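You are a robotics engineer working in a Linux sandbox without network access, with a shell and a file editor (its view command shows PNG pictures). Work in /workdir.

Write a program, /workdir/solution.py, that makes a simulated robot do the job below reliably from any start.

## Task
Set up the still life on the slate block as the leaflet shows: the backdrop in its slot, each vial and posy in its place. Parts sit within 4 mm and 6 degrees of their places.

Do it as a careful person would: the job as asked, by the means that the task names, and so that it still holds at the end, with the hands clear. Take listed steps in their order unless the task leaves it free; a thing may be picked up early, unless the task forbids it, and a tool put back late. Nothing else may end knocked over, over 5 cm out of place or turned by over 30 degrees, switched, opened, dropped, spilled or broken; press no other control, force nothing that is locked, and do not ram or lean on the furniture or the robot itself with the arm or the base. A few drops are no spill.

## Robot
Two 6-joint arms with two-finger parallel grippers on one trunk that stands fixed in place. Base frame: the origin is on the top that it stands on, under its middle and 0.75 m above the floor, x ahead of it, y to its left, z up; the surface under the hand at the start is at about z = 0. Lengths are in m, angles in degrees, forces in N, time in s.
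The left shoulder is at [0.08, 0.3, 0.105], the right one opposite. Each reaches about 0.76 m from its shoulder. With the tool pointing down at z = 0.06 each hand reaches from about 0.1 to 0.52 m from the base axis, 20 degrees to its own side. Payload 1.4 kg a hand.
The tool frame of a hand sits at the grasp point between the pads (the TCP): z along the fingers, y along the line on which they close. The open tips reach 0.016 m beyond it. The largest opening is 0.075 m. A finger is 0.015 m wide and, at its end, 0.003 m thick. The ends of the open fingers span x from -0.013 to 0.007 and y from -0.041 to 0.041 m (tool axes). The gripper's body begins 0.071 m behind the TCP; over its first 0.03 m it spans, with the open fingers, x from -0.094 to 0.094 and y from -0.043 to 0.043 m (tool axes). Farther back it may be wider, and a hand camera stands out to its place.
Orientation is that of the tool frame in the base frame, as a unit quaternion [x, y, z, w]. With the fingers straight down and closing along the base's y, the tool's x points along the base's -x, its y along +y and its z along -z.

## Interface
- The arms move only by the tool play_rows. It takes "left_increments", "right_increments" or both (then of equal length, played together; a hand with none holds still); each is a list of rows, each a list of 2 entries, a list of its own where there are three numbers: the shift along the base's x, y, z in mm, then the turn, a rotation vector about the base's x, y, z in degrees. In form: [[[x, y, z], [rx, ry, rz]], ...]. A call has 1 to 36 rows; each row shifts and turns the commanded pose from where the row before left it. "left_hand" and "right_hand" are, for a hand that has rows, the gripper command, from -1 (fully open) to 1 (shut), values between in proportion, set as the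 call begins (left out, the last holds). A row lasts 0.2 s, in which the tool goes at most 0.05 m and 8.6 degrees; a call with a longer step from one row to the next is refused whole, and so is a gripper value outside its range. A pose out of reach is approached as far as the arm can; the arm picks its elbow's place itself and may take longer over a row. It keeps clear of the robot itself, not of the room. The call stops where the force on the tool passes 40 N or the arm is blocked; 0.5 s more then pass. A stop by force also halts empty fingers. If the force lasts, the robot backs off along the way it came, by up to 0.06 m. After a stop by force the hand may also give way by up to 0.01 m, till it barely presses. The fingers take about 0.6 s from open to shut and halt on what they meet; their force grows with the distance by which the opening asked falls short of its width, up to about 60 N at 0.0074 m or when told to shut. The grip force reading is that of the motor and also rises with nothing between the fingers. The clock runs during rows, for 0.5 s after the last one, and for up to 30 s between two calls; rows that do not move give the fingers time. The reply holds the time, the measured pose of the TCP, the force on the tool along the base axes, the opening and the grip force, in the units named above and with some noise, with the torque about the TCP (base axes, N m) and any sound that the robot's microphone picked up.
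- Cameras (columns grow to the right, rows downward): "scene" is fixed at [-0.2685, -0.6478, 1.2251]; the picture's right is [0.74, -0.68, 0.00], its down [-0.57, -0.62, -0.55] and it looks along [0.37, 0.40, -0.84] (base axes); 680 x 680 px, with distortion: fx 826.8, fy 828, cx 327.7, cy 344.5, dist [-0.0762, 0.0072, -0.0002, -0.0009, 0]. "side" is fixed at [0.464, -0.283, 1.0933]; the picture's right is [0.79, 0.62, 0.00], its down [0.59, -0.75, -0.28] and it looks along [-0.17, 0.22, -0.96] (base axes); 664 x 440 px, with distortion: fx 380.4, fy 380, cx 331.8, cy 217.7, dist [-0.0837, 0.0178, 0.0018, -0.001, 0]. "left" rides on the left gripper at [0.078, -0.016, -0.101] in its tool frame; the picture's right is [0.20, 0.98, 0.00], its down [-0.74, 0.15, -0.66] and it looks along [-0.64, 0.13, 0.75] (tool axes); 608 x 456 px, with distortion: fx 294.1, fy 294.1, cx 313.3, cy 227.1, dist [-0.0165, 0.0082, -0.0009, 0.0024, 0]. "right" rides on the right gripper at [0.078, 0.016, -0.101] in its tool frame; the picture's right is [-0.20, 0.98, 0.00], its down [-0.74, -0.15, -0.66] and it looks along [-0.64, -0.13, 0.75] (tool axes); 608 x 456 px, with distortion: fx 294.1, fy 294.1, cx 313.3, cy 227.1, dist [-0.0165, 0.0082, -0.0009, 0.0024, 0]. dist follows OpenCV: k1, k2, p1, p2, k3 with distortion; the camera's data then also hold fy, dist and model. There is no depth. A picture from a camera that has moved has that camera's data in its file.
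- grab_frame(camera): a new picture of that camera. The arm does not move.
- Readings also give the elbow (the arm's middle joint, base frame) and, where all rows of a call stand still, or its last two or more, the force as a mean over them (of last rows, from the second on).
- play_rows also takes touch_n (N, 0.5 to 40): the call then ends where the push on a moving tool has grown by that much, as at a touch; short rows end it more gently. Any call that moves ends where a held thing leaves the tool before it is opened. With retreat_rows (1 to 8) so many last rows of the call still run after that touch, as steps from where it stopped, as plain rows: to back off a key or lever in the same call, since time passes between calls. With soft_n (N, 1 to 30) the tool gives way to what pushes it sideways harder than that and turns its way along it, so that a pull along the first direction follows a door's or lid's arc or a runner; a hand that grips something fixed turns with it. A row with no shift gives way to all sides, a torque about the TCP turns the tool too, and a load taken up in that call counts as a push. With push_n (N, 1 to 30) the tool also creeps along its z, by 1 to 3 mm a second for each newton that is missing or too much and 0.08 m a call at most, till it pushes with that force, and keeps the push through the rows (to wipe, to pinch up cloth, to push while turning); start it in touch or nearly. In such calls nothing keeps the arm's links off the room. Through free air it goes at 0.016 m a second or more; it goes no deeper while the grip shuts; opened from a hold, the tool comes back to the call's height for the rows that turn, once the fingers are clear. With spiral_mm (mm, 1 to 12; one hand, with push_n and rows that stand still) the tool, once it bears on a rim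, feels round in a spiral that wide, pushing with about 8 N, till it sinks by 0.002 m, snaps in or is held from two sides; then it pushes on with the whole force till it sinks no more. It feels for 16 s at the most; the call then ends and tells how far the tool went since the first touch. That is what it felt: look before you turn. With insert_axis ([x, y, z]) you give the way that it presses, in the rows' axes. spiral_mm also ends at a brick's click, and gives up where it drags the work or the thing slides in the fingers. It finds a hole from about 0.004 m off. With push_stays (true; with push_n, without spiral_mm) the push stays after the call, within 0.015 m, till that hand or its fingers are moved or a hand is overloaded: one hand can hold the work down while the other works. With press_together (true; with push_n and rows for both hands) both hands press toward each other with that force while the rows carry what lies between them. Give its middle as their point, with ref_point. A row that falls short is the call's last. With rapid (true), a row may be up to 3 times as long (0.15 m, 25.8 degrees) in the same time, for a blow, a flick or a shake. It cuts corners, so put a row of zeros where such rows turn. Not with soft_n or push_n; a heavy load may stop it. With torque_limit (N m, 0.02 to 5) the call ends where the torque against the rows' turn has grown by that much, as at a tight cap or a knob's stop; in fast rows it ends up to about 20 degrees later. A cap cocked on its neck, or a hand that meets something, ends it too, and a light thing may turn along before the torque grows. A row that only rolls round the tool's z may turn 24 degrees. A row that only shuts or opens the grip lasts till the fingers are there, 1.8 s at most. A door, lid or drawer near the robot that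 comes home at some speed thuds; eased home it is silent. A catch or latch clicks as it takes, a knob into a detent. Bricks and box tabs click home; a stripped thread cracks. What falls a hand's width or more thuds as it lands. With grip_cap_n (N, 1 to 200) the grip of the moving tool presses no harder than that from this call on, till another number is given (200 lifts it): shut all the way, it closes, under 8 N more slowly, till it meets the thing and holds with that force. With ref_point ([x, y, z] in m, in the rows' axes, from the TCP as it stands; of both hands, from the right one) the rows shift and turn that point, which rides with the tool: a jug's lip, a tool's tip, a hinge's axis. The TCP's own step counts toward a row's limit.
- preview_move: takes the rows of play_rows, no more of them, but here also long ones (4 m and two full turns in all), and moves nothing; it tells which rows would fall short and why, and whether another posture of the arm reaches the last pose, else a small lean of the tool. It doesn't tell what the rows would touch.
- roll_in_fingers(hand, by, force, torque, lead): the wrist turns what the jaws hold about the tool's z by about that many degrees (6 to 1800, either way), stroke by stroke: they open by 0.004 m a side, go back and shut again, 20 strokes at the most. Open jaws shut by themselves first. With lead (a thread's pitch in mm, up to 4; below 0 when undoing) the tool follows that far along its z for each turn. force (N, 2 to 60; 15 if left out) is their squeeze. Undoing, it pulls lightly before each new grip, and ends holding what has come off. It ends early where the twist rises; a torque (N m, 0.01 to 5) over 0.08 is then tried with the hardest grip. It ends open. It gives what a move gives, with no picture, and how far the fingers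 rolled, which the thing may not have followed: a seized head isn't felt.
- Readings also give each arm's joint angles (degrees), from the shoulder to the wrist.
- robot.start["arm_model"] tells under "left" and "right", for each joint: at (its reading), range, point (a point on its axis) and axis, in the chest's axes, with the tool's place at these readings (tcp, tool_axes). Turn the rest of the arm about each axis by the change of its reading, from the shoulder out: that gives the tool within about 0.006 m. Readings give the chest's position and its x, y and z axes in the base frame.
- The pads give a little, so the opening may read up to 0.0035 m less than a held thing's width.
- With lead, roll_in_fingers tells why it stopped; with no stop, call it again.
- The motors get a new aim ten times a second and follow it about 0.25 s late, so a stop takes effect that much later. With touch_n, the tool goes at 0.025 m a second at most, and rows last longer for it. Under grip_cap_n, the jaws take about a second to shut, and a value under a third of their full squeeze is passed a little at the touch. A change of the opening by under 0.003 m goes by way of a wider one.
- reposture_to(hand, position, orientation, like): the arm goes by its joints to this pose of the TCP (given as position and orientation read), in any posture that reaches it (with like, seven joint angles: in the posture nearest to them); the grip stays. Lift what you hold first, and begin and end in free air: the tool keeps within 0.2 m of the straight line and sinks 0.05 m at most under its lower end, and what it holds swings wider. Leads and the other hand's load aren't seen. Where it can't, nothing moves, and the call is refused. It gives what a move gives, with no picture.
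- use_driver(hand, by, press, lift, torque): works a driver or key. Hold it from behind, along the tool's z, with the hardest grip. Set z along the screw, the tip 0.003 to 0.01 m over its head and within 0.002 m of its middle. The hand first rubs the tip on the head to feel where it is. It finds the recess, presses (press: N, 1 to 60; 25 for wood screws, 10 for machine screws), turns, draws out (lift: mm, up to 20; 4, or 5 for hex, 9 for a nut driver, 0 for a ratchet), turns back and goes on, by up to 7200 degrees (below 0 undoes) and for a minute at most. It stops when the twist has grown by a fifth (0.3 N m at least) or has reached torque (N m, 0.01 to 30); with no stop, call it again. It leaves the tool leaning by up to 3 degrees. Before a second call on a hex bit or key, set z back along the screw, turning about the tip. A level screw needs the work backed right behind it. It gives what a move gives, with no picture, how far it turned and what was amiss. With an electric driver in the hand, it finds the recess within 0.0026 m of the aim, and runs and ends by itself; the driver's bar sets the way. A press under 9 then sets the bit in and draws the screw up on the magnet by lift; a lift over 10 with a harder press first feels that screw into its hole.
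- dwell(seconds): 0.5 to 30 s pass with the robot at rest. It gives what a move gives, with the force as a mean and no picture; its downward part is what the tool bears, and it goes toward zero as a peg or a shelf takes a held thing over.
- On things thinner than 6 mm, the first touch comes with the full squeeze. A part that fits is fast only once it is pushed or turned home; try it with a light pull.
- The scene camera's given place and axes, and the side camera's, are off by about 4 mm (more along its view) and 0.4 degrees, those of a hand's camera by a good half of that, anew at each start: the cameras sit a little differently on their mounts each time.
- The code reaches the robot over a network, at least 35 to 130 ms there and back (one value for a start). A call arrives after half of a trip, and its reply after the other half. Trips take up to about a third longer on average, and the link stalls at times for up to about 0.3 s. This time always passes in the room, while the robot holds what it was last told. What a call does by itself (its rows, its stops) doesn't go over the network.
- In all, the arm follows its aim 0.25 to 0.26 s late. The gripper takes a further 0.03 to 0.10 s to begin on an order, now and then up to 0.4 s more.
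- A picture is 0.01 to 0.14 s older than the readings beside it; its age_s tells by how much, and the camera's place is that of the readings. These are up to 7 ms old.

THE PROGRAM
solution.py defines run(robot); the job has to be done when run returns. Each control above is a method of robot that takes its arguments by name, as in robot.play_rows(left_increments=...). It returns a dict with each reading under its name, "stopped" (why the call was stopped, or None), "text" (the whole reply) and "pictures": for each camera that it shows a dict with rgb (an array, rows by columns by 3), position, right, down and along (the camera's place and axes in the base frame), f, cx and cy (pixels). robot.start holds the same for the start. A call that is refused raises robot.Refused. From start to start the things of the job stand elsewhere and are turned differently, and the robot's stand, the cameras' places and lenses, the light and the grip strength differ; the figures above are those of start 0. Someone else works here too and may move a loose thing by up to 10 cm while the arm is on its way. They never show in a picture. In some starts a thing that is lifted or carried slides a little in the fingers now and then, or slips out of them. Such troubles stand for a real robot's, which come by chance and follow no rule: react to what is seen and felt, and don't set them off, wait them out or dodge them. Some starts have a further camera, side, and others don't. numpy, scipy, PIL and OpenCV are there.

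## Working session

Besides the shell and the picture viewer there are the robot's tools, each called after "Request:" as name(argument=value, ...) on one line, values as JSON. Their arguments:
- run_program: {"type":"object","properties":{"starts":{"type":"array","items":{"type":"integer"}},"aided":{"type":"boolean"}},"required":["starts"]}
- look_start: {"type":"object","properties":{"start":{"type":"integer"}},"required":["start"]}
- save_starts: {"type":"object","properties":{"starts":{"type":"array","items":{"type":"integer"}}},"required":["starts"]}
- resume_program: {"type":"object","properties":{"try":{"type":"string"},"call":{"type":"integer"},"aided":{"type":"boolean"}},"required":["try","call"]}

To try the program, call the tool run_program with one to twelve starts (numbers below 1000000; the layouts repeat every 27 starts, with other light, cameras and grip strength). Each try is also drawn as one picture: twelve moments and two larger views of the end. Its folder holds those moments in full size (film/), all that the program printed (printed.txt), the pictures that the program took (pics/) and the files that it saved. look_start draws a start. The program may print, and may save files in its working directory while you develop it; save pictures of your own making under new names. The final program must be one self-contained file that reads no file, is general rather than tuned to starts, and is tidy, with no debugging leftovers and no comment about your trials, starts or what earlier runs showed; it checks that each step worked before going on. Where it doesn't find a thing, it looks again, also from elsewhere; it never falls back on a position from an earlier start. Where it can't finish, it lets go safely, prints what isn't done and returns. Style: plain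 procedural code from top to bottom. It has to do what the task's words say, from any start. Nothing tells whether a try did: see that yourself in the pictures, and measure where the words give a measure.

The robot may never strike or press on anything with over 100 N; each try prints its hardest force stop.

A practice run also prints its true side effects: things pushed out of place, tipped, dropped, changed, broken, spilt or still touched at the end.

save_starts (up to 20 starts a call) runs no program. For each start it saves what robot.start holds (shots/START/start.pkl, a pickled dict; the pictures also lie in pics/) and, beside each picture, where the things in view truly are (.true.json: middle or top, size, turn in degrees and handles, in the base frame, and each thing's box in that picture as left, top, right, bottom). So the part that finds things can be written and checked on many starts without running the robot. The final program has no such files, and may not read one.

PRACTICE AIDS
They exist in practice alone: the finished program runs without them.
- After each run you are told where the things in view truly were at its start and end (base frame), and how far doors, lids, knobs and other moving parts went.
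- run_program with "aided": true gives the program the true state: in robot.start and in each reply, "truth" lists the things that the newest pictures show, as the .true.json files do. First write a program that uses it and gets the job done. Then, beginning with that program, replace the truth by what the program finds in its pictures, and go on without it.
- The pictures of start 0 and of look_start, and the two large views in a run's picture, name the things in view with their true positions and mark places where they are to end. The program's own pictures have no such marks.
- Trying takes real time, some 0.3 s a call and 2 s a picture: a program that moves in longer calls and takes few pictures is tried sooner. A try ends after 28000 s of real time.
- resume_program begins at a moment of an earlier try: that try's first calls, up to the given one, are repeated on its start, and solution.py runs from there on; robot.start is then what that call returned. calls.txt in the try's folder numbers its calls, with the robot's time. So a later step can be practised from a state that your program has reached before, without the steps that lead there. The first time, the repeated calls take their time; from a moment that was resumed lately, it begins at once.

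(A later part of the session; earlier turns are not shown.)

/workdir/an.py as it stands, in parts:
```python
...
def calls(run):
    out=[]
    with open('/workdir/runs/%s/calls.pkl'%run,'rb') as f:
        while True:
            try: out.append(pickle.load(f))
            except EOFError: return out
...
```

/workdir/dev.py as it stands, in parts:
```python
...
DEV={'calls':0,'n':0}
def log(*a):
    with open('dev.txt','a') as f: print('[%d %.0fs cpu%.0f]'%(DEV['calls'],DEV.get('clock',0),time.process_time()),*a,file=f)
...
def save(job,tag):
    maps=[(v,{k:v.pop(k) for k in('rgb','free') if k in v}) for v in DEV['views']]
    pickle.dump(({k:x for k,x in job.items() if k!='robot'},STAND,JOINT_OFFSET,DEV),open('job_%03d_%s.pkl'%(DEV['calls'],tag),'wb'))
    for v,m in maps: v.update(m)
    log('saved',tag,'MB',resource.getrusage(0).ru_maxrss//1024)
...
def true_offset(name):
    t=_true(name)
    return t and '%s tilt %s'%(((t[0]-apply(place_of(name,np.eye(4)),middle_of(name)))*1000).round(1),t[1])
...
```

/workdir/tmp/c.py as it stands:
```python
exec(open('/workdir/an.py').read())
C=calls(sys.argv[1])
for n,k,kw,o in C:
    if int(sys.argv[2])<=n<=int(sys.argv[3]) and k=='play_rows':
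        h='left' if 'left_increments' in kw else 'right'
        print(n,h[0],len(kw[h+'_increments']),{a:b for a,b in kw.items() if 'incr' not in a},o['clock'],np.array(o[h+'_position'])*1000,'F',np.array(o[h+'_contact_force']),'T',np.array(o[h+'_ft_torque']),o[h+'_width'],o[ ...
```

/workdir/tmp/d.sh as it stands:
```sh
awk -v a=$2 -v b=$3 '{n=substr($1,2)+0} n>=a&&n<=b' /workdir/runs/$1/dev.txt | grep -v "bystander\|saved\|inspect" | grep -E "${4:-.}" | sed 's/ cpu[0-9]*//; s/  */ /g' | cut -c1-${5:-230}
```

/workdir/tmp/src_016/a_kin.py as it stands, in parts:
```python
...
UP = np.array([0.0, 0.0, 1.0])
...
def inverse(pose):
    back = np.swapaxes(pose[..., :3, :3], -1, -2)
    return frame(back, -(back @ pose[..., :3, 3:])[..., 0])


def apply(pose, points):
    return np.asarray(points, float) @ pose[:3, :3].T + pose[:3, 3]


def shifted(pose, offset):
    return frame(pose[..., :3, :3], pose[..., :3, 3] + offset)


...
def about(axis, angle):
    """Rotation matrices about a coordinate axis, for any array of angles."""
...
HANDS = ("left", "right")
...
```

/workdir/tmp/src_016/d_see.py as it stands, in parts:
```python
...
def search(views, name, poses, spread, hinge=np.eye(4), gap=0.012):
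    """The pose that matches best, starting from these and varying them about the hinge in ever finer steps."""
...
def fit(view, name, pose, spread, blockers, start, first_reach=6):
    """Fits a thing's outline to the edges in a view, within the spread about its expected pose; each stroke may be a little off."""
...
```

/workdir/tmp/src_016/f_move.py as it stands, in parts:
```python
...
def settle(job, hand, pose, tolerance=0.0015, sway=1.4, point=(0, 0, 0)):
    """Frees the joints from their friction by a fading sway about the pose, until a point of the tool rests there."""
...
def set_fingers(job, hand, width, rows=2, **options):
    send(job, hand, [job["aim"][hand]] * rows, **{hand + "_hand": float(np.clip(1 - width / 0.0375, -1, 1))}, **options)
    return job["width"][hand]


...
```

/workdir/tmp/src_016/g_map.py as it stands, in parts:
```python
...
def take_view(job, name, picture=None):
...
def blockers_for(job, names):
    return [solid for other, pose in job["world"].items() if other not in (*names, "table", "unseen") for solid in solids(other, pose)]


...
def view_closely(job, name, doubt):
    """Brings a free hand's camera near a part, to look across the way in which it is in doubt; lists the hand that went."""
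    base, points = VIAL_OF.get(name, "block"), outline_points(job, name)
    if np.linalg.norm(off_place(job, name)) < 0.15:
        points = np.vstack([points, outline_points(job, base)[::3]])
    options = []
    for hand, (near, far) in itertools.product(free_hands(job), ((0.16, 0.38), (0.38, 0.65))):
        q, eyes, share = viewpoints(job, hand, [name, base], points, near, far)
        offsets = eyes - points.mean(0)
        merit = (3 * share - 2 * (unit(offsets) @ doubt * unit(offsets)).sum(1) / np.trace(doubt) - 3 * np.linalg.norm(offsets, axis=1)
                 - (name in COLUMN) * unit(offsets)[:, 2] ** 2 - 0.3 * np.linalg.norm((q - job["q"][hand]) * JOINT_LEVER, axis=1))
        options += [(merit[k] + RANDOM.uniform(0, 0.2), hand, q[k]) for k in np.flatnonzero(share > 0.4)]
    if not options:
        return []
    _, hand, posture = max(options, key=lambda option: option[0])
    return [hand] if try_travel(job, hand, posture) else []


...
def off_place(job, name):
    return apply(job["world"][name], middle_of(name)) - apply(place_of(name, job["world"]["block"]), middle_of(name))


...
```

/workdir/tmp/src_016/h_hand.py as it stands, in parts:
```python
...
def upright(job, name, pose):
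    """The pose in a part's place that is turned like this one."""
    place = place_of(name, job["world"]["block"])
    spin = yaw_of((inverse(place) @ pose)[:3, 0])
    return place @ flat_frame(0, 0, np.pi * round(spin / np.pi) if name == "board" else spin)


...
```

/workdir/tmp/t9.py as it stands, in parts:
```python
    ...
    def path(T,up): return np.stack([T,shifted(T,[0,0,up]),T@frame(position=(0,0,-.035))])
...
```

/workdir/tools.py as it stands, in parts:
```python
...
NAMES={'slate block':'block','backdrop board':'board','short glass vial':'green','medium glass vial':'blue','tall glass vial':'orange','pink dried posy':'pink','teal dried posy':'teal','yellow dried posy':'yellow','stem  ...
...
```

```bash
cd /workdir && cat > tmp/rel.py <<'E'
exec(open('/workdir/an.py').read())
import re
for d in sorted(sum((glob.glob('/workdir/runs/%s*'%a) for a in sys.argv[1:]),[])):
    if not os.path.exists(d+'/dev.txt'): continue
    L=open(d+'/dev.txt').read().split('\n'); C={}; T={}
    for k,kind,kw,o in calls(os.path.basename(d)):
        T.update({NAMES.get(t['name']):t for t in o.get('truth') or []})
        if 'board' in T and 'block' in T:
            u=(np.array(T['board']['centre'])-T['block']['centre'])@about(2,np.radians(T['block']['yaw']))*1000-[0,31,103]
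            h=[x for x in HANDS if x+'_increments' in kw]
            C[k]=(u,T['board']['tilt'],o.get(h[0]+'_width') if h else None, h and np.array(o[h[0]+'_position'])@about(2,np.radians(T['block']['yaw']))*1000)
    cur=None
    for l in L:
        m=re.search(r'(PLAN|STRAIGHTEN) (\w+) \S+ (.*)',l)
        if m: cur=m[2]; how=m[1][0]+' '+m[3][:22]
        m=re.search(r'HANDOVER \S+ (.*)',l)
        if m: how='H '+m[1]
        m=re.search(r'^\[(\d+).*\]   rest \[(.*?)\]',l)
        if m and cur=='board':
            k=int(m[1]); e=np.array(m[2].split(),float)
            print(d[-2:],k,how.ljust(25),'est foot y,z %.1f %.1f tilt %.1f %.1f %.1f |'%(e[1],e[2],*e[3:]),' | '.join('%.1f,%d w%.1f h%.1f'%(C[j][0][1],round(C[j][0][2]),1000*(C[j][2] or 0),(C[j][3][1]-C[k][3][1]) if len(C[j][3]) else 0) for j in range(k,k+4)))
E
python tmp/rel.py 016
```

```text
28 98 P left (0,170,40) None    est foot y,z 0.2 2.2 tilt -0.3 -0.2 -0.2 | 0.0,3 w2.2 h0.0 | 0.0,0 w6.1 h-0.5 | 0.0,0 w20.2 h0.3 | 0.0,0 w20.2 h0.0
30 231 P right (0,210,60) None   est foot y,z -0.4 0.3 tilt -0.3 -0.2 -0.1 | 0.1,0 w2.2 h0.0 | 0.1,0 w6.1 h-0.1 | 4.1,0 w20.2 h-0.2 | 3.1,0 w20.2 h4.5
30 253 S right (0,210,60)        est foot y,z -0.6 -0.7 tilt -0.5 -0.0 0.1 | 0.1,0 w2.2 h0.0 | 0.1,0 w6.1 h-0.1 | 0.1,0 w20.2 h-0.1 | 0.1,0 w20.2 h3.3
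31 116 H (80,190,-70)            est foot y,z 1.5 -1.9 tilt 0.3 0.2 0.0 | -0.5,0 w2.2 h0.0 | -1.3,0 w6.2 h0.6 | -4.9,0 w20.0 h0.5 | -4.9,0 w20.0 h-1.1
31 139 S right (0,210,40)        est foot y,z -0.8 -0.9 tilt -0.1 0.1 -0.0 | -0.5,0 w2.0 h0.0 | -1.3,0 w5.9 h0.0 | -1.3,0 w20.0 h0.0 | -1.3,0 w20.0 h-0.6
33 122 H (80,100,-60)            est foot y,z 1.9 -0.4 tilt 0.6 -0.1 -0.0 | -1.0,1 w2.2 h0.0 | -1.0,0 w6.1 h-0.6 | 1.8,0 w20.2 h-1.3 | -2.4,0 w20.2 h-4.8
33 267 S right (0,210,50)        est foot y,z -0.5 -1.2 tilt -0.2 0.1 0.3 | 1.0,0 w2.0 h0.0 | 0.2,0 w6.1 h1.0 | 1.6,0 w20.2 h1.3 | 1.6,0 w20.2 h2.1
33 286 S right (0,210,70)        est foot y,z -1.4 1.6 tilt -0.4 -0.0 -0.0 | 1.6,0 w2.0 h0.0 | 0.2,0 w6.1 h-0.1 | -3.4,0 w20.2 h-0.1 | 2.4,0 w20.2 h-0.9
33 309 S right (-30,210,50)      est foot y,z -1.1 3.9 tilt -0.2 -0.2 -0.4 | -0.4,0 w2.2 h0.0 | -0.4,0 w6.1 h0.1 | -0.4,0 w20.2 h0.1 | -0.4,0 w20.2 h0.6
34 92 P right (0,190,40) None   est foot y,z 0.6 0.7 tilt 0.2 -0.1 -0.1 | 1.0,2 w2.3 h0.0 | 1.0,0 w6.1 h-1.0 | 2.4,0 w20.1 h-1.1 | 2.4,0 w20.1 h-3.4
35 101 P right (0,210,50) None   est foot y,z 0.3 1.0 tilt 0.0 -0.1 -0.2 | 2.2,2 w2.1 h0.0 | 1.2,0 w6.2 h0.1 | -2.7,0 w20.2 h0.2 | -2.7,0 w20.2 h1.0
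35 242 S right (30,210,40)       est foot y,z -0.4 -0.5 tilt -0.0 0.1 0.0 | -0.7,0 w2.1 h0.0 | -0.7,0 w6.1 h0.3 | -4.7,0 w20.2 h0.2 | -4.7,0 w20.2 h-0.0
35 264 S right (60,210,30)       est foot y,z -0.1 1.9 tilt 0.1 -0.6 0.1 | 0.3,0 w2.1 h0.0 | -0.7,0 w6.2 h0.1 | -1.7,0 w20.2 h0.0 | -1.7,0 w20.2 h-0.9
35 438 S right (-30,210,30)      est foot y,z 0.4 -1.1 tilt 0.2 0.2 -0.3 | 1.2,0 w2.1 h0.0 | 1.2,0 w6.2 h-0.8 | -2.7,0 w20.3 h-0.2 | -3.7,0 w20.3 h-0.3
51 162 H (80,60,-60)             est foot y,z 1.3 -0.0 tilt 0.4 -0.1 -0.1 | 0.8,1 w2.2 h0.0 | -1.5,0 w5.9 h0.0 | -5.1,0 w20.0 h0.0 | -5.1,0 w20.0 h-1.2
51 185 S left (-60,210,80)       est foot y,z -2.2 0.4 tilt -0.5 -0.2 -0.0 | 0.3,0 w1.9 h0.0 | 1.2,0 w5.9 h0.0 | -3.3,0 w20.0 h-0.0 | -5.5,0 w20.0 h-1.1
51 207 S right (30,210,40)       est foot y,z 0.9 -1.0 tilt 0.1 0.0 -0.0 | -0.6,0 w1.9 h0.0 | 0.3,0 w5.9 h0.0 | 2.5,0 w20.0 h-0.3 | -1.9,0 w20.0 h-1.6
51 362 S left (-60,210,90)       est foot y,z -1.0 -0.5 tilt -0.2 -0.0 0.0 | 1.2,0 w1.9 h0.0 | 0.8,0 w5.9 h-0.0 | -3.3,0 w20.0 h0.2 | -4.6,0 w20.0 h0.3
51 384 S left (0,210,70)         est foot y,z -1.1 -0.9 tilt -0.5 -0.4 -0.0 | 0.3,1 w1.9 h0.0 | 0.3,0 w5.9 h-0.0 | -3.3,0 w20.0 h0.0 | -4.2,0 w20.0 h-0.6
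51 406 S right (0,210,60)        est foot y,z 0.3 -0.4 tilt -0.1 0.2 -0.1 | -0.6,1 w1.9 h0.0 | 0.3,0 w5.9 h-0.0 | 2.5,0 w20.0 h-0.1 | -1.9,0 w20.0 h-0.8
51 778 S right (80,60,-60)       est foot y,z -1.8 -0.7 tilt -0.1 -0.1 0.2 | -0.6,0 w2.2 h0.0 | 0.3,0 w5.9 h0.0 | 0.3,0 w20.0 h0.0 | 0.3,0 w20.0 h-3.0
52 117 H (30,190,-60)            est foot y,z 0.1 -0.2 tilt -0.0 0.1 0.1 | 0.6,0 w2.1 h0.0 | -0.8,0 w6.2 h0.1 | -4.4,0 w20.2 h0.2 | -4.4,0 w20.2 h-2.0
52 141 S right (30,210,30)       est foot y,z 1.4 -0.4 tilt 0.1 0.1 0.1 | -0.8,0 w1.9 h0.0 | -2.2,0 w6.1 h-0.7 | -3.0,0 w20.2 h-0.3 | -3.0,0 w20.2 h-1.8
52 164 S right (30,210,40)       est foot y,z -0.9 -2.7 tilt -0.1 0.2 0.1 | 0.6,1 w1.9 h0.0 | 0.6,0 w6.1 h0.2 | -3.0,0 w20.2 h-0.2 | -3.0,0 w20.2 h0.5
52 314 S right (-30,210,90)      est foot y,z -1.2 1.7 tilt -0.1 -0.2 -0.2 | 0.3,0 w1.9 h0.0 | 0.3,0 w6.1 h0.1 | -2.7,0 w20.2 h0.9 | -2.7,0 w20.2 h1.3
```

```bash
cd /workdir && cat tmp/x5.py; grep -h RECIPE runs/014*/dev.txt | sed 's/ cpu[0-9]*//; s/  */ /g' | cut -c1-220 | sort -k4,4 | head -70
```

```text
# board release recipes
XR=np.random.default_rng()
def before_opening(job,hand,name,end):
    if name!='board': return end
    z,wall,cage=XR.choice((-1,1.5)),int(XR.random()<.3),int(XR.random()<.5); s=XR.choice((-1,1))*wall
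    DEV['recipe']=(float(z),wall,cage); end=end@frame(about(0,-s*np.radians(.35)),(0,s*.001,z/1000)); DEV['cage']=end@job['held'][hand][1]
    return end
def after_opening(job,hand,name):
    if name=='board' and 'cage' in DEV:
        pose=DEV.pop('cage'); a=true_offset(name); m=(six_of(inverse(pose)@tool_of(job,hand))*MM).round(1)
        if DEV['recipe'][2]: settle(job,hand,pose,.0013,1.1)
        log('RECIPE',DEV['recipe'],gs(inverse(job['world'][name])@tool_of(job,hand)),m[1],a,(six_of(inverse(pose)@tool_of(job,hand))*MM).round(1)[1],true_offset(name))
_crooked=crooked_parts
def crooked_parts(job):
    return _crooked(job) or ['board']*('board' in job['done'] and job['straightened']['board']<3)
MOST_STRAIGHTENINGS=9
[102 245s] RECIPE (-1.0, 0, 0) (-2,175,41) 0.1 [-1. 0. 0.] tilt 0 0.1 [-1. 0. 0.] tilt 0
[118 264s] RECIPE (-1.0, 0, 0) (-79,187,60) -0.0 [ 0.9 -0.2 0. ] tilt 0 -0.0 [ 0.9 -0.2 0. ] tilt 0
[123 270s] RECIPE (-1.0, 0, 1) (-79,139,81) -1.0 [ 0.1 -0.8 0. ] tilt 0 -0.5 [-0.2 -2.2 0. ] tilt 1
[142 300s] RECIPE (-1.0, 0, 0) (-58,209,70) -0.5 [ 0.1 -0.8 0. ] tilt 0 -0.5 [ 0.1 -0.8 0. ] tilt 0
[144 305s] RECIPE (-1.0, 0, 1) (1,210,60) 0.6 [-0.4 0.1 0. ] tilt 0 0.4 [-0.4 0.1 0. ] tilt 0
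[149 318s] RECIPE (-1.0, 0, 0) (-29,211,100) -0.8 [ 1. -0. 0.] tilt 0 -0.8 [ 1. -0. 0.] tilt 0
[163 328s] RECIPE (-1.0, 0, 0) (29,210,30) 1.1 [ 0.1 -0.8 0. ] tilt 0 1.1 [ 0.1 -0.8 0. ] tilt 0
[164 340s] RECIPE (-1.0, 1, 1) (-29,208,69) 0.8 [0.1 2.8 0. ] tilt 1 -0.1 [-0.7 2.3 0. ] tilt 1
[178 378s] RECIPE (-1.0, 0, 0) (0,210,30) -0.4 [ 0.6 -0.5 0. ] tilt 0 -0.4 [ 0.6 -0.5 0. ] tilt 0
[185 369s] RECIPE (-1.0, 0, 0) (-30,211,80) 0.4 [-0.4 0.1 0. ] tilt 0 0.4 [-0.4 0.1 0. ] tilt 0
[190 385s] RECIPE (-1.0, 0, 1) (0,207,29) -0.1 [ 0.9 -0.6 0. ] tilt 0 -0.1 [1.3 0.3 0. ] tilt 0
[196 406s] RECIPE (-1.0, 0, 1) (-29,208,80) -0.3 [ 0.6 -0.5 0. ] tilt 0 0.8 [ 0.6 -0.5 0. ] tilt 0
[199 432s] RECIPE (-1.0, 1, 0) (0,211,60) -0.7 [ 0.3 -0.4 0. ] tilt 0 -0.7 [ 0.3 -0.4 0. ] tilt 0
[207 409s] RECIPE (-1.0, 0, 0) (0,211,50) 0.2 [ 0.9 -0.6 0. ] tilt 0 0.2 [ 0.9 -0.6 0. ] tilt 0
[276 566s] RECIPE (-1.0, 1, 1) (0,188,30) 0.9 [-0.3 -1.2 0. ] tilt 1 0.1 [ 0.5 -1.8 0. ] tilt 1
[295 598s] RECIPE (-1.0, 0, 0) (30,208,40) -0.2 [0.2 1. 0. ] tilt 0 -0.2 [0.2 1. 0. ] tilt 0
[353 670s] RECIPE (-1.0, 1, 0) (0,210,40) -0.6 [ 0.6 -0.5 0. ] tilt 0 -0.6 [ 0.6 -0.5 0. ] tilt 0
[514 963s] RECIPE (-1.0, 1, 1) (0,208,60) -0.4 [ 0.7 -2.4 0. ] tilt 1 0.9 [ 0.5 -3.8 0. ] tilt 2
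[741 1355s] RECIPE (-1.0, 0, 0) (-28,211,30) 1.9 [ 0.7 -0.6 0. ] tilt 0 1.9 [ 0.7 -0.6 0. ] tilt 0
[122 280s] RECIPE (1.5, 0, 0) (1,211,50) 0.2 [-0.4 -0.8 0. ] tilt 0 0.2 [-0.4 -0.8 0. ] tilt 0
[126 284s] RECIPE (1.5, 0, 1) (-59,170,70) -1.0 [ 1. -0. 0.] tilt 0 -0.2 [ 1. -1. 0.] tilt 1
[135 322s] RECIPE (1.5, 0, 1) (77,99,-51) 0.1 [0.8 1.8 0. ] tilt 1 0.4 [ 0.3 -0.4 0. ] tilt 0
[140 316s] RECIPE (1.5, 0, 0) (-28,209,50) 0.3 [ 1. -1.5 0. ] tilt 1 0.3 [ 1. -1.5 0. ] tilt 1
[143 307s] RECIPE (1.5, 1, 0) (-61,209,70) 0.1 [-1. 0. 0.] tilt 0 0.1 [-1. 0. 0.] tilt 0
[146 314s] RECIPE (1.5, 0, 1) (-27,189,41) -0.2 [ 0.9 -0.6 0. ] tilt 0 -0.8 [1.3 0.3 0. ] tilt 0
[158 359s] RECIPE (1.5, 1, 0) (0,209,70) -0.5 [1. 0.4 0. ] tilt 0 -0.5 [1. 0.4 0. ] tilt 0
[161 335s] RECIPE (1.5, 0, 1) (0,213,71) -0.7 [-0.2 0.6 0. ] tilt 0 -0.2 [-0.4 -0.8 0. ] tilt 0
[161 353s] RECIPE (1.5, 1, 0) (0,209,30) -0.2 [ 0.6 -0.5 0. ] tilt 0 -0.2 [ 0.6 -0.5 0. ] tilt 0
[166 347s] RECIPE (1.5, 1, 1) (0,188,40) 0.2 [ 0.3 -2.5 0. ] tilt 1 0.4 [ 0.3 -2.5 0. ] tilt 1
[172 353s] RECIPE (1.5, 0, 1) (-30,212,70) 1.4 [0. 1. 0.] tilt 1 -0.7 [ 0. -1. 0.] tilt 0
[182 405s] RECIPE (1.5, 0, 1) (1,210,30) -0.8 [ 0.3 -0.4 0. ] tilt 0 0.3 [ 0.3 -0.4 0. ] tilt 0
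[186 360s] RECIPE (1.5, 0, 0) (0,210,50) 0.2 [-0.4 0.1 0. ] tilt 0 0.2 [-0.4 0.1 0. ] tilt 0
[190 380s] RECIPE (1.5, 0, 0) (-30,211,90) 0.5 [0. 1. 0.] tilt 1 0.5 [0. 1. 0.] tilt 1
[212 411s] RECIPE (1.5, 1, 0) (-30,211,60) 1.2 [ 0. -0. 0.] tilt 0 1.2 [ 0. -0. 0.] tilt 0
[255 531s] RECIPE (1.5, 0, 1) (-25,218,42) -0.0 [-0.4 0.2 0. ] tilt 0 0.1 [-0.3 -1.2 0. ] tilt 0
[532 991s] RECIPE (1.5, 1, 1) (0,211,40) 0.3 [-0.4 -0.8 0. ] tilt 0 0.9 [-0.4 -0.8 0. ] tilt 0
[719 1313s] RECIPE (1.5, 0, 0) (-29,210,30) 1.2 [ 0.7 -0.6 0. ] tilt 0 1.2 [ 0.7 -0.6 0. ] tilt 0
```

```bash
cd /workdir && cat > tmp/rel2.py <<'E'
import re,glob
rows=[]
for f in glob.glob('/workdir/runs/014*/dev.txt'):
    r=None
    for l in open(f):
        m=re.search(r'RECIPE (\(.*?\)) (\(.*?\)).*\[(.*?)\] tilt \d+$',l.strip())
        if m: r=(m[1],m[2],m[3].split()[1])
        m=re.search(r'REVIEW board \S+ \[(.*?)\] true \[(.*?)\]',l)
        if m and r: rows.append(r+(f[23:26],m[1].split()[1],m[2].split()[1])); r=None
import collections
D=collections.defaultdict(list)
for r in sorted(rows): D[r[0]].append('%s>%s'%(r[2],r[5]))
for k,v in D.items(): print(k,*v)
E
python tmp/rel2.py; grep -n "def let_go" -A12 tmp/src_014/h_hand.py; grep -n "def lower" -A18 tmp/src_014/h_hand.py | tail -8; python tmp/c.py 016_start51 184 189 | cut -c1-300
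```

```text
(-1.0, 0, 0) 0.>-4.9 -0.6>0.3 -0.>4. 0.1>0.1 -0.8>0.1 -0.2>-3. -0.5>-0.5 -0.6>-0.6 -0.8>0.1 1.>1.8
(-1.0, 0, 1) -0.5>1.7 -2.2>-2.2 0.3>4.7 0.1>-2.7
(-1.0, 1, 0) -0.5>-2.8 -0.4>1.8
(-1.0, 1, 1) 2.3>2.3 -1.8>-5.4 -3.8>-3.8
(1.5, 0, 0) -1.5>-1.5 -0.6>3.8 1.>5. 0.1>0.1 -0.8>-2.2
(1.5, 0, 1) -1.2>-4.8 0.3>-1.6 -1.>4. -1.>-0. -0.8>-2.2 -0.4>-0.4 -0.4>-0.4
(1.5, 1, 0) -0.>-0. 0.>0. -0.5>-1.5 0.4>-0.4
(1.5, 1, 1) -2.5>-2.5 -0.8>-0.8
57:def let_go(job, hand, leave):
58-    name = job["held"].pop(hand)[0]
59-    job["exit"][hand] = LETTING_GO[kind_of(name)], leave
60-    set_fingers(job, hand, THICKNESS[kind_of(name)] + 0.003, 5)
61-    after_opening(job, hand, name)  # DEV
62-    set_fingers(job, hand, LETTING_GO[kind_of(name)], 2)
63-    check(not glide(job, hand, tool_of(job, hand) @ leave), f"the {hand} hand was stopped on leaving the {title_of(name)}")
64-    del job["exit"][hand]
65-
66-
67-def measure_grip(job, hand, wanted=0.0025):
68-    """Sees how the part now lies in the fingers; it counts as held firmly unless the pictures tell against that."""
69-    name, grip = job["held"][hand]
244-    settle(job, hand, end @ grip, 0.01, 1.1)
245-    log("  rest", (six_of(inverse(end) @ job["world"][name]) * MM).round(1), "true off", true_offset(name))  # DEV
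246-    let_go(job, hand, leave)
247-    review(job, name)
248-
249-
250-def set_in(job, hand, choice):
251-    name, grip = job["held"][hand]
184 l 6 {} 503.0 [ 281.7 -172.2  225.8] F [0.5 0.  1.9] T [ 0.11  0.   -0.02] 0.0019 59.8 []
185 l 13 {} 506.2 [ 278.5 -170.7  226.2] F [-0.9  1.5  0.1] T [ 0.   -0.05 -0.06] 0.0019 60.5 []
186 l 5 {'left_hand': 0.84} 508.0 [ 278.4 -170.8  226.3] F [ 0.   0.4 -1.3] T [-0.03  0.03  0.01] 0.0059 0.1 []
187 l 2 {'left_hand': 0.4666666666666667} 509.3 [ 278.5 -170.8  226.4] F [ 1.1 -0.4 -0.2] T [-0.02  0.01 -0.02] 0.02 0.0 []
188 l 11 {} 512.1 [ 310.4 -110.5  234.7] F [-1.  -0.6 -0.1] T [ 0.02 -0.01  0.05] 0.02 0.1 []
```

```bash
cd /workdir && sed -n 1,408p src/d_see.py
```

```text
from c_room import *
# ---------------------------------------------------------------- what the pictures show

# Colour classes as (hue, half range, least saturation), and contrasts as weights on log red, green and blue.
HUES = {"blue": (221, 20, 0.3), "green": (108, 28, 0.33), "orange": (19, 8, 0.55), "teal": (172, 20, 0.35),
        "pink": (346, 13, 0.42), "yellow": (42, 9, 0.66), "straw": (36, 12, 0.44), "wood": (31, 7, 0.44)}
CONTRASTS = {"dark": (-1, -1, -1), "light": (1.4, 1.4, 1.4), "pale": (-8, 0, 8), "warm": (3.3, 0, -3.3),
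             "paper": (-1, 0, 5), "bluer": (-3.3, 0, 3.3), "greener": (-6, 6, 0), "redder": (5, -5, 0),
             "any": (-8, 0, 8)}
EDGE_DOUBT = {"block": 0.15, "board": 0.4, "vial": 0.25, "posy": 0.45}
GLASS = {"blue": "bluer", "green": "greener", "orange": "redder"}
FINGER_HULL = 0.001 * np.array([(3, 0, 16), (-3, 0, 16), (3, 3, 16), (-3, 3, 16), (4, 0, -60), (4, 24, -42),
                                (4, 24, -85), (-60, 0, -40), (-92, 0, -50), (-92, 24, -85)])
RECENT_MAPS = {}


def feature(rgb, key):
    """A colour class (0 to 1) or a contrast (about 1 across a clear edge) of colours (n, m, 3)."""
    if key in CONTRASTS:
        return np.log(rgb + 12) @ np.array(CONTRASTS[key], np.float32)
    hue, spread, least = HUES[key]
    hsv = cv2.cvtColor(rgb.astype(np.float32) / 255, cv2.COLOR_RGB2HSV)
    return (np.clip((spread - abs((hsv[..., 0] - hue + 180) % 360 - 180)) / 4 + 0.5, 0, 1)
            * np.clip((hsv[..., 1] - least) / 0.12 + 0.5, 0, 1) * np.clip(hsv[..., 2] / 0.08 - 1, 0, 1))


def smoothed(view):
    return cv2.GaussianBlur(view["rgb"].astype(np.float32), (0, 0), 0.7)


def feature_map(view, key):
    tag = view["number"], key
    RECENT_MAPS[tag] = RECENT_MAPS.pop(tag) if tag in RECENT_MAPS else feature(smoothed(view), key)
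    if len(RECENT_MAPS) > 36:
        del RECENT_MAPS[next(iter(RECENT_MAPS))]
    return RECENT_MAPS[tag]


def corners(x, y, z):
    return np.array([(a, b, c) for a in x for b in y for c in z], float)


def mask_robot(view, joints, widths, mount):
    """Notes for each pixel how many centimetres the view is free of the robot."""
    free = np.full(view["rgb"].shape[:2], 255, np.uint8)
    balls = [np.c_[np.linspace(a, b, count), np.full(count, radius)] for a, b, radius, count in (
        ((0, 0, 0.02), (0, 0, 0.06), 0.05, 2), ((-0.01, 0, 0.11), (-0.161, 0, 0.544), 0.018, 30),
        ((-0.161, 0, 0.544), (-0.161, 0, 0.7), 0.02, 8), ((-0.113, -0.025, 0.669), (-0.113, 0.025, 0.669), 0.05, 2))]
    for hand in HANDS:
        if hand == view["name"]:
            half = widths[hand] / 2
            finger = FINGER_HULL + [0, half, 0]
            for hull in (finger, finger * [1, -1, 1], corners((-0.09, 0.004), (-0.043, 0.043), (-0.1, -0.066)),
                         corners((-0.02, 0.004), (-half, 0.04 - half), (-0.07, -0.058))):
                outline = pixels(view, apply(inverse(mount), hull)).astype(np.int32)
                cv2.fillConvexPoly(free, cv2.convexHull(outline), 0)
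        else:
            centres, radii, _, points = arm_balls(hand, joints[hand][None], widths[hand], np.zeros((0, 4)))
            balls += [np.c_[centres[0], radii], np.c_[np.linspace(points[1][0], points[2][0], 9), np.full(9, 0.042)],
                      [np.r_[FOOT[hand] + [0, 0, 0.05], 0.05]]]
    balls = np.vstack(balls)
    balls = balls[np.argsort(-np.linalg.norm(balls[:, :3] - view["pose"][:3, 3], axis=1))]
    local, beyond = apply(inverse(view["pose"]), balls[:, :3]), free.copy()
    for uv, point, radius in zip(pixels(view, local), local, balls[:, 3]):
        if point[2] > 0.5 * np.linalg.norm(point):
            size = view["f"][0] * (radius + 0.006) * np.linalg.norm(point) / point[2] ** 2
            cv2.circle(beyond, (int(uv[0]), int(uv[1])), int(size), max(100 * (np.linalg.norm(point) - radius) - 4, 0), -1)
    free[[0, -1]], free[:, [0, -1]] = 0, 0
    view["free"] = cv2.erode(np.minimum(free, beyond), np.ones((5, 5), np.uint8))


def uncovered(view, uv, distance=2.54):
    return sample(view["free"], uv) > 100 * distance


# An outline is a list of strokes: points, outward normals, tangents, how deep the inside is, and its feature.

def stroke(a, b, normal, count, key, depth=1.0):
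    share = (np.arange(count)[:, None] + 0.5) / count
    return (np.array(a) * (1 - share) + np.array(b) * share, np.tile(np.array(normal, float), (count, 1)),
            np.tile(unit(np.subtract(b, a)), (count, 1)), depth, key)


def ring(centre, radius, count, key):
    angle = np.arange(count) * 2 * np.pi / count
    normal = np.c_[np.cos(angle), np.sin(angle), 0 * angle]
    return centre + radius * normal, normal, np.cross(UP, normal), radius, key


def rectangle(centre, u, v, counts, key):
    centre, u, v = np.array(centre), np.array(u), np.array(v)
    return [stroke(centre + s * b - a, centre + s * b + a, s * unit(b), count, key, np.linalg.norm(b))
            for a, b, count in ((u, v, counts[0]), (v, u, counts[1])) for s in (-1, 1)]


def flanks(radius, low, high, count, key):
    """Both sides of a round thing that is seen from along -y."""
    return [stroke((s * radius, 0, low), (s * radius, 0, high), (s, 0, 0), count, key, radius) for s in (-1, 1)]


def cap(z, way, key, half=0.003, count=1, y=0.0):
    return stroke((-half, y, z), (half, y, z), (0, 0, way), count, key)


def hole_rings(count, filled=()):
    return [ring(np.array([COLUMN[name] * HOLE_PITCH, HOLE_Y, BLOCK_TOP]), HOLE_RADIUS, count, "dark")
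            for name in VIALS if name not in filled]


def rough_outline(name):
    kind = kind_of(name)
    if kind == "vial":
        return flanks(0.009, 0.003, VIAL_HEIGHT[name] - 0.006, 4, name) + [
            cap(-0.002, -1, name), cap(VIAL_HEIGHT[name], 1, name)]
    if kind == "posy":
        return flanks(0.017, 0.15, 0.195, 4, name) + flanks(0.005, 0.0, 0.12, 6, "straw") + [
            cap(0, -1, "straw"), cap(0.2, 1, name, 0.008, 2)]
    if kind == "block":
        return (rectangle((0, 0, BLOCK_TOP), (BLOCK_HALF[0], 0, 0), (0, BLOCK_HALF[1], 0), (5, 2), "pale") + hole_rings(4)
                + rectangle((0, SLOT_Y, BLOCK_TOP), (SLOT_HALF[0], 0, 0), (0, SLOT_HALF[1], 0), (5, 1), "dark")[:1])
    if kind == "board":
        return rectangle((0, 0, BOARD_HEIGHT / 2), (BOARD_HALF, 0, 0), (0, 0, BOARD_HEIGHT / 2), (6, 6), "pale")[1:] + [
            stroke((s * 0.05, 0, 0), (s * 0.09, 0, 0), (0, 0, -1), 1, "pale") for s in (-1, 1)] + [
            stroke((-0.04, s * 0.032, 0.003), (0.04, s * 0.032, 0.003), (0, s * 0.8, -0.6), 3, "wood") for s in (-1, 1)]
    if kind == "leaflet":
        return rectangle((0, -0.023, 0.1325), (0.21, 0, 0), (0, 0.0735, 0.1325), (8, 6), "paper")
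    if kind == "table":
        return rectangle((0, 0, 0), (TABLE_HALF[0] - 0.008, 0, 0), (0, TABLE_HALF[1] - 0.008, 0), (18, 10), "light")
    return rectangle((0, 0, 0.012), (0.013, 0, 0), (0, 0.1, 0), (1, 6), "wood")


def facing(poses, eye):
    """The turn about a round thing's own axis that has it seen from along -y."""
    local = np.einsum("...ij,...i->...j", poses[..., :3, :3], eye - poses[..., :3, 3])
    return about(2, np.arctan2(local[..., 0], -local[..., 1]))


def fine_outline(name, pose, view):
    """The edges of a thing that show in a view, in the thing's frame."""
    eye = apply(inverse(pose), view["pose"][:3, 3])
    pixel = np.linalg.norm(eye) / view["f"][0]
    if name == "block":
        return block_outline(eye, pixel, view["seated"])
    if name == "board":
        return board_outline(eye, pixel, pose[2, :3])
    if name in VIALS:
        return vial_outline(name, eye, pixel)
    # The fingers squeeze a posy thin along its whole length.
    thin = np.linalg.norm(unit(eye[:2]) * [min(view["gripped"].get(name, 1) / 0.012, 1), 1])
    return round_outline(eye, [cap(0, -1, "warm", 0.003, 5, -0.004 * np.sign(eye[2]))], "warm",
                         [(0.005 * thin, 0.018, 0.09, 20), (0.0058 * thin, 0.007, 0.014, 3), (0.0058 * thin, 0.094, 0.115, 10)])


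def block_outline(eye, pixel, seated):
    """The vials that stand in the block count as parts of it."""
    strokes = hole_rings(24, seated)
    if "board" not in seated:
        slot = max(SLOT_HALF[1], 1.1 * pixel / max(unit(eye[1:])[1], 0.3))
        strokes += rectangle((0, SLOT_Y, BLOCK_TOP), (SLOT_HALF[0], 0, 0), (0, slot, 0), (24, 2), "dark")
    for points, normal, tangent, depth, _ in rectangle((0, 0, BLOCK_TOP), (BLOCK_HALF[0], 0, 0), (0, BLOCK_HALF[1], 0), (24, 12), ""):
        side_seen = unit(eye - points.mean(0)) @ normal[0]
        if side_seen < -0.01:
            strokes.append((points, normal, tangent, depth, "dark"))
        if side_seen * BLOCK_TOP > 4.4 * pixel:
            strokes.append((points * [1, 1, 0], 0 * normal - UP, tangent, depth, "dark"))
        if side_seen > 0.5 * np.linalg.norm(eye) and not (normal[0, 1] > 0 and "board" in seated):
            strokes.append((points, normal, tangent, depth, "any"))
    for name in VIALS:
        if name in seated:
            foot = place_of(name, np.eye(4))[:3, 3]
            strokes += [(points + foot, *rest) for points, *rest in vial_outline(name, eye - foot, pixel, BLOCK_TOP - BLOCK_FLOOR)]
    return strokes


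def board_outline(eye, pixel, up):
    near, strokes = np.array([0, np.sign(eye[1]) * BOARD_THICK / 2, 0]), []
    for points, normal, tangent, depth, key in rectangle(
            (0, 0, BOARD_HEIGHT / 2), (BOARD_HALF, 0, 0), (0, 0, BOARD_HEIGHT / 2), (40, 40), "any"):
        rim_seen = unit(eye - points.mean(0)) @ normal[0]
        if rim_seen * BOARD_THICK > 1.5 * pixel and up @ normal[0] > 0.7:
            strokes += [(points - near, normal, tangent, depth, "light"), (points + near, normal, tangent, depth, "dark")]
        else:
            strokes.append((points - near * np.sign(rim_seen), normal, tangent, depth, key))
    return strokes


def vial_outline(name, eye, pixel, sunk=0.0):
    top, strokes = VIAL_HEIGHT[name] * UP, []
    steep = unit(eye - top)[2]
    points, normal, tangent, depth, _ = ring(top, RIM_RADIUS, 24, "")
    half_rim = np.maximum(1.1 * pixel * np.hypot(normal[:, 1] / max(steep, 0.01), normal[:, 0]), RIM_HALF)
    sharp = half_rim < (0.0024 if sunk else 0.0014)
    for way, key in ((-1, "dark"), (1, "light")):
        strokes.append(((points + way * half_rim[:, None] * normal)[sharp], normal[sharp], tangent[sharp], depth, key))
    if sunk and steep > 0.93:
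        return round_outline(eye, strokes, "", [])
    if not sunk and unit(eye)[2] < 0.93:
        points, normal, tangent, depth, key = ring(np.zeros(3), VIAL_RADIUS, 24, GLASS[name])
        front = normal[:, 1] * np.sign(eye[2]) < -0.45
        strokes.append((points[front], normal[front] - UP, tangent[front], depth, key))
    return round_outline(eye, strokes, GLASS[name], [(VIAL_RADIUS, sunk + 0.004, top[2] - 0.004, 10 if sunk else 16)])


def round_outline(eye, strokes, key, sections):
    """These strokes and the flanks of round sections, turned to face the eye."""
    away = np.hypot(eye[0], eye[1])
    for radius, low, high, count in sections:
        if away > 3 * radius:
            strokes += [(points * [np.sqrt(1 - (radius / away) ** 2), 1, 1] - [0, radius ** 2 / away, 0], *rest)
                        for points, *rest in flanks(radius, low, high, count, key)]
    spin = facing(np.eye(4), eye).T
    return [(points @ spin, normal @ spin, tangent @ spin, *rest) for points, normal, tangent, *rest in strokes]


def match(views, name, poses, gap):
    """How well each pose's outline parts the thing's colour from its surroundings, and how much of it is in view."""
    strokes = rough_outline(name)
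    count = sum(len(s[0]) for s in strokes)
    total, seen = np.zeros(len(poses)), np.zeros(len(poses))
    for view in views:
        rotation = poses[:, :3, :3]
        if name in COLUMN:
            rotation = rotation @ facing(poses, view["pose"][:3, 3])
        rotation = (np.swapaxes(rotation, 1, 2) @ view["pose"][:3, :3]).astype(np.float32)
        origin = apply(inverse(view["pose"]), poses[:, None, :3, 3]).astype(np.float32)
        for points, normal, _, depth, key in strokes:
            probes = np.vstack([points - normal * min(gap, depth), points + normal * gap]).astype(np.float32)
            uv = pixels(view, probes @ rotation + origin).reshape(len(poses), 2, -1, 2)
            value, free = sample(feature_map(view, key), uv), uncovered(view, uv).all(1)
            total += (np.clip(value[:, 0] - value[:, 1], -0.5, 1) * free).sum(1)
            seen += free.sum(1)
    results = [(total / (seen + 0.6 * count), seen / count)]
    if name == "block":
        results += [match(views, part, place_of(part, poses), gap) for part in views[-1]["seated"] - set(POSIES)]
    return np.sum(results, 0)


def search(views, name, poses, spread, hinge=np.eye(4), gap=0.012):
    """The pose that matches best, starting from these and varying them about the hinge in ever finer steps."""
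    score = np.concatenate([match(views, name, poses[k:k + 4000], gap)[0] for k in range(0, len(poses), 4000)])
    for keep in (60, 20, 6, 2, 1):
        poses = poses[np.argsort(-score)[:keep]]
        steps = RANDOM.uniform(-1, 1, (max(60, 600 // len(poses)), 6)) @ spread.T
        steps[0] = 0
        trials = poses[:, None] @ (hinge @ nudge(steps) @ inverse(hinge))
        gap, spread = max(0.7 * gap, 0.004), 0.55 * spread
        score = match(views, name, trials.reshape(-1, 4, 4), gap)[0].reshape(len(poses), -1)
        poses, score = trials[np.arange(len(poses)), score.argmax(1)], score.max(1)
    return poses[0], score[0]


def level_poses(places, yaws, z=0.0):
    places = np.c_[places[:, :2], np.full(len(places), z)]
    return frame(about(2, np.radians(yaws))[None], places[:, None]).reshape(-1, 4, 4)


def grid(x, y, step):
    return np.stack(np.meshgrid(np.arange(*x, step), np.arange(*y, step), [0.0]), -1).reshape(-1, 3)


def coloured_places(views, key, table, z, count):
    """The spots at this height over the table that most look like the colour."""
    places = apply(table, grid((-0.59, 0.59), (-0.39, 0.39), 0.006)) + z * UP
    total, seen = 0.0, 0.5
    for view in views:
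        uv = project(view, places)
        free = uncovered(view, uv)
        total, seen = total + sample(feature_map(view, key), uv) * free, seen + free
    return places[np.argsort(-total / seen)[:count]]


def find_table(views):
    poses = level_poses(grid((0.0, 0.5), (-0.4, 0.4), 0.02), np.arange(-150, -29, 2.5))
    feet = np.einsum("nij,nki->nkj", poses[:, :2, :2], np.array([[0.06, 0.3], [0.06, -0.3], [0, 0]]) - poses[:, None, :2, 3])
    poses = poses[(abs(feet) < TABLE_HALF).all((1, 2))]
    return search(views, "table", poses, np.diag([0.015, 0.015, 0, 0, 0, 0.025]), gap=0.025)


def find_anywhere(views, name, table):
    """The best match for a thing as it stands or lies anywhere on the table."""
    if name == "leaflet":
        poses = table @ level_poses(grid((-0.45, 0.45), (-0.1, 0.33), 0.02), np.arange(-30, 31, 5))
        return search(views, name, poses, np.diag([0.015, 0.015, 0, 0, 0, 0.06]), gap=0.025)
    if name == "block":
        places = apply(table, grid((-0.55, 0.55), (-0.35, 0.35), 0.012)) + BLOCK_TOP * UP
        total, seen = 0.0, 0.5
        for view in views:
            uv = project(view, places)
            free = uncovered(view, uv)
            slate = sample(feature_map(view, "pale"), uv) + 0.3 * sample(feature_map(view, "dark"), uv)
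            if free.any():
                total, seen = total + np.clip(slate - np.median(slate[free]), 0, 1.5) * free, seen + free
        places = places[np.argsort(-total / seen)[:900]]
        return search(views, name, level_poses(places, np.arange(0, 360, 8)), np.diag([0.008, 0.008, 0, 0, 0, 0.08]))
    if name == "board":
        places = coloured_places(views, "wood", table, 0.015, 700)
        places = np.unique(np.round((places[:, None] + grid((-0.03, 0.04), (-0.03, 0.04), 0.01)).reshape(-1, 3) / 0.012), axis=0)
        return search(views, name, level_poses(places * 0.012, np.arange(0, 180, 7.5), 0.006), np.diag([0.008, 0.008, 0, 0.01, 0, 0.08]), gap=0.015)
    if name == "rest":
        poses = level_poses(coloured_places(views, "wood", table, 0.014, 600), np.arange(0, 180, 5))
        return search(views, name, poses, np.diag([0.005, 0.008, 0, 0, 0, 0.05]))
    if name in VIALS:
        poses = level_poses(coloured_places(views, name, table, VIAL_HEIGHT[name] / 2, 400), [0])
        return search(views, name, poses, np.diag([0.005, 0.005, 0, 0, 0, 0]))
    poses = lying(level_poses(coloured_places(views, name, table, 0.022, 120), np.arange(0, 360, 3)), 0.02, POSY_HEAD)
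    return search(views, name, poses, np.diag([0, 0.005, 0.008, 0.04, 0, 0]), frame(position=(0, 0, 0.12)))


def find_near(views, name, old):
    """The best match for a thing that has been pushed along the table."""
    poses = old @ level_poses(grid((-0.12, 0.13), (-0.12, 0.13), 0.012), np.arange(-30, 31, 10))
    return search(views, name, poses, np.diag([0.01, 0.01, 0, 0, 0, 0.1]))


def find_fallen(views, name, table):
    """The best matches for a vial (either way round) or a posy that lies on the bare table."""
    if name in POSIES:
        poses = level_poses(coloured_places(views, name, table, 0.022, 120), np.arange(0, 360, 3))
        poses = lying(poses, POSY_RESTING + 0.07 * POSY_SLOPE, POSY_HEAD, POSY_SLOPE)
        return [search(views, name, poses, np.diag([0, 0.005, 0.008, 0.04, 0, 0]), frame(position=0.12 * UP))[0]]
    half = VIAL_HEIGHT[name] / 2
    poses = lying(level_poses(coloured_places(views, name, table, VIAL_RADIUS, 150), np.arange(0, 180, 10)), VIAL_RADIUS, half)
    pose = search(views, name, poses, np.diag([0, 0.005, 0.005, 0.1, 0, 0]), frame(position=half * UP))[0]
    return [pose, pose @ frame(about(0, np.pi), 2 * half * UP)]


def in_sight(eye, points, blockers, within=False):
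    """Which points no obstacle hides from the eye; those marked as within aren't hidden by one that they lie in."""
    clear = np.ones(np.broadcast_shapes(np.shape(eye), np.shape(points))[:-1], bool)
    for rotation, centre, half, rounding, _ in blockers:
        start, way = (eye - centre) @ rotation, (points - eye) @ rotation + 1e-12
        a, b = (-half - rounding - 0.002 - start) / way, (half + rounding + 0.002 - start) / way
        enter, leave = np.minimum(a, b).max(-1), np.maximum(a, b).min(-1)
        clear &= (enter > leave) | (enter > 1) | (leave < 0) | (within & (leave > 1))
    return clear


def colour_shares(views, name, pose, blockers):
    """For each view that shows a vial's body or a posy's head there, how much of that has the part's colour."""
    width, heights = (0.008, (0.16, 0.175, 0.19)) if name in POSIES else (0.005, VIAL_HEIGHT[name] * np.array([0.5, 0.65, 0.8]))
    shares = []
    for view in views:
        eye = view["pose"][:3, 3]
        points = apply(pose, corners((-width, 0, width), (0,), heights) @ facing(pose, eye).T)
        uv = project(view, points)
        seen = uncovered(view, uv, np.linalg.norm(points - eye, axis=1)) & in_sight(eye, points, blockers)
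        if seen.sum() > 5:
            shares.append(sample(feature_map(view, name), uv[seen]).mean())
    return np.array(shares)


def trace(view, to_camera, strokes, reach):
    """For each point of an outline, the nearest fitting edge in the picture: its pixel, its normal, seen, found."""
    points, normal, tangent = (np.vstack([s[k] for s in strokes]) for k in range(3))
    weights = np.vstack([np.tile(CONTRASTS[s[4]], (len(s[0]), 1)) for s in strokes])
    uv = pixels(view, apply(to_camera, points))
    along = unit(pixels(view, apply(to_camera, points + 1e-4 * tangent)) - uv)
    across = np.c_[-along[:, 1], along[:, 0]]
    across *= np.where(((pixels(view, apply(to_camera, points + 1e-4 * normal)) - uv) * across).sum(1) < 0, -1, 1)[:, None]
    steps = np.arange(-reach - 1.5, reach + 1.6, 0.5)
    line = uv[:, None] + across[:, None] * steps[:, None]
    rgb = sample(smoothed(view), [line + k * along[:, None] for k in (-1, 0, 1)]).mean(0)
    slope = np.linalg.norm(rgb[:, 2:] - rgb[:, :-2], axis=2)
    before, here, after = slope[:, 1:-3], slope[:, 2:-2], slope[:, 3:-1]
    tone = np.einsum("nsc,nc->ns", np.log(rgb + 12), weights)
    contrast = np.clip(tone[:, :-6] - tone[:, 6:], 0.4 * np.concatenate([[s[4] == "any"] * len(s[0]) for s in strokes])[:, None], 1)
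    merit = ((here >= before) & (here > after) & (here > 5) & (contrast > 0.15)) * contrast * np.minimum(here / 14, 1)
    merit = merit * np.exp(-(steps[3:-3] / reach) ** 2)
    pick = (np.arange(len(uv)), merit.argmax(1))
    offset = steps[3:-3][pick[1]] + 0.25 * (before - after)[pick] / np.minimum((before - 2 * here + after)[pick], -1e-6)
    seen = uncovered(view, line, np.linalg.norm(apply(to_camera, points), axis=1)[:, None]).all(1)
    return points, uv + across * offset[:, None], across, seen, merit[pick] > 0


def fit(view, name, pose, spread, blockers, start, first_reach=6):
    """Fits a thing's outline to the edges in a view, within the spread about its expected pose; each stroke may be a little off."""
    x, prior = six_of(inverse(pose) @ start), np.linalg.inv(spread)
    to_camera, doubt = inverse(view["pose"]) @ pose, EDGE_DOUBT[kind_of(name)]
    swell_doubt = 1e-6 + 0.0005 * (name in POSIES) * view["f"][0] / np.linalg.norm(apply(to_camera, 0.08 * UP))
    swell = 0.0
    for reach in (first_reach, first_reach / 2, 2, 2):
        now = pose @ nudge(x)
        strokes = fine_outline(name, now, view)
        points, uv, across, seen, found = trace(view, to_camera @ nudge(x), strokes, reach + round(abs(swell)))
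        if name in VIALS and name == view["in hand"]:  # its rim stands out in front of the fingers
            seen |= points[:, 2] > VIAL_HEIGHT[name] - 0.001
        head = [grown(solids(name, now)[1], -0.008)] if name in POSIES else []
        on_vial = (points[:, 2] > BLOCK_TOP + 0.001) & (name == "block")
        seen &= in_sight(view["pose"][:3, 3], apply(now, points), blockers + head, on_vial)
        member = np.repeat(np.eye(len(strokes)), [len(s[0]) for s in strokes], 0)
        member = np.c_[member * np.where(on_vial, 0.45, doubt)[:, None], np.full(len(points), swell_doubt)]
        points, uv, across, member = (values[found & seen] for values in (points, uv, across, member))
        varied = to_camera @ nudge(x + 1e-6 * np.eye(7, 6))
        misses = ((pixels(view, points @ np.swapaxes(varied[:, :3, :3], 1, 2) + varied[:, None, :3, 3]) - uv) * across).sum(-1)
        miss, slopes = misses[6], (misses[:6] - misses[6]).T / 1e-6
        for softness in (0.6, 0.4, 0.3, 0.25, 0.25):
            trust = 6 / (1 + ((miss - swell) / (softness * reach)) ** 2)
            shared = member * trust[:, None]
            offsets = np.linalg.solve(member.T @ shared + np.eye(len(member.T)), shared.T)
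            weight = np.diag(trust) - shared @ offsets
            information = slopes.T @ weight @ slopes
            step = np.linalg.solve(information + prior, slopes.T @ weight @ miss + prior @ x)
            x, miss = x - step, miss - slopes @ step
            swell = swell_doubt * offsets[-1] @ miss
    hits, own = int((abs(miss - swell) < 0.7 + member[:, :-1].sum(1)).sum()), block_diag(turn(x[3:]), turn(x[3:] / 2))
    return {"pose": pose @ nudge(x), "hits": hits, "visible": int(seen.sum()), "share": hits / max(seen.sum(), 1),
            "information": own.T @ information @ own,
            "rest": own.T @ np.linalg.solve(information + 0.1 * prior, slopes.T @ weight @ miss)}
```

```bash
cd /workdir && cat ed.py && python - <<'E'
exec(open('/workdir/ed.py').read())
E
python - <<'E'
import re
p='/workdir/src/g_map.py'; s=open(p).read()
s=s.replace('    if np.linalg.norm(off_place(job, name)) < 0.15:\n        points = np.vstack','    if name != base and np.linalg.norm(off_place(job, name)) < 0.15:\n        points = np.vstack'); open(p,'w').write(s)
E
cat > tmp/x6.py <<'E'
# watch the board's release closely
def series(job,hand,tag,n,ref):
    out=[]
    for _ in range(n):
        r=job['robot'].grab_frame(camera=hand); v=take_view(job,hand,r['pictures'][hand])
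        f=fit(v,'board',ref,np.diag([.001,.001,.002,.04,.003,.003])**2,blockers_for(job,['board']),ref,10)
        rel=inverse(ref)@f['pose']
        out.append('%.2f:%.2f/%.1f(%d)'%(r.get('clock',0)%100,apply(rel,(0,0,.2))[1]*1000,rel[1,3]*1000,f['hits']))
    log('SER',tag,*out,'T',true_offset('board'))
    return f['pose']
_let_go=let_go
def let_go(job,hand,leave):
    name,grip=job['held'][hand]
    if name!='board' or np.linalg.norm(off_place(job,name))>.02: return _let_go(job,hand,leave)
    end=upright(job,name,job['world'][name]); DEV['x']=(hand,leave,end); save(job,'xstart')
    for trial in range(3):
        settle(job,hand,shifted(end,-.0005*UP)@grip,.001,1.1)
        ref=series(job,hand,'shut',1,job['world'][name])
        for w in ((.006,.02),(.006,.0092,.0125,.02),(.0053,.02))[trial]:
            set_fingers(job,hand,w,1); series(job,hand,'w%.1f'%(job['width'][hand]*1000),6,ref)
        set_fingers(job,hand,.008,1); set_fingers(job,hand,0,4)
    raise SystemExit
_run=run
def run(robot):
    try: _run(robot)
    except SystemExit: pass
E
python build.py dev.py tmp/x6.py
```

```text
def sub(f,*pairs):
    s=open('/workdir/src/'+f).read()
    for a,b in pairs:
        assert s.count(a)>=1,(f,a); s=s.replace(a,b)
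    open('/workdir/src/'+f,'w').write(s)
def fn(f,name,text):
    s=open('/workdir/src/'+f).read()+'\n\n'
    i=s.index('\ndef '+name+'(')+1; j=s.index('\n\n\n',i)+3
    s=s[:i]+(text.strip('\n')+'\n\n\n' if text.strip() else '')+s[j:]
    open('/workdir/src/'+f,'w').write(s.rstrip('\n')+'\n')
```

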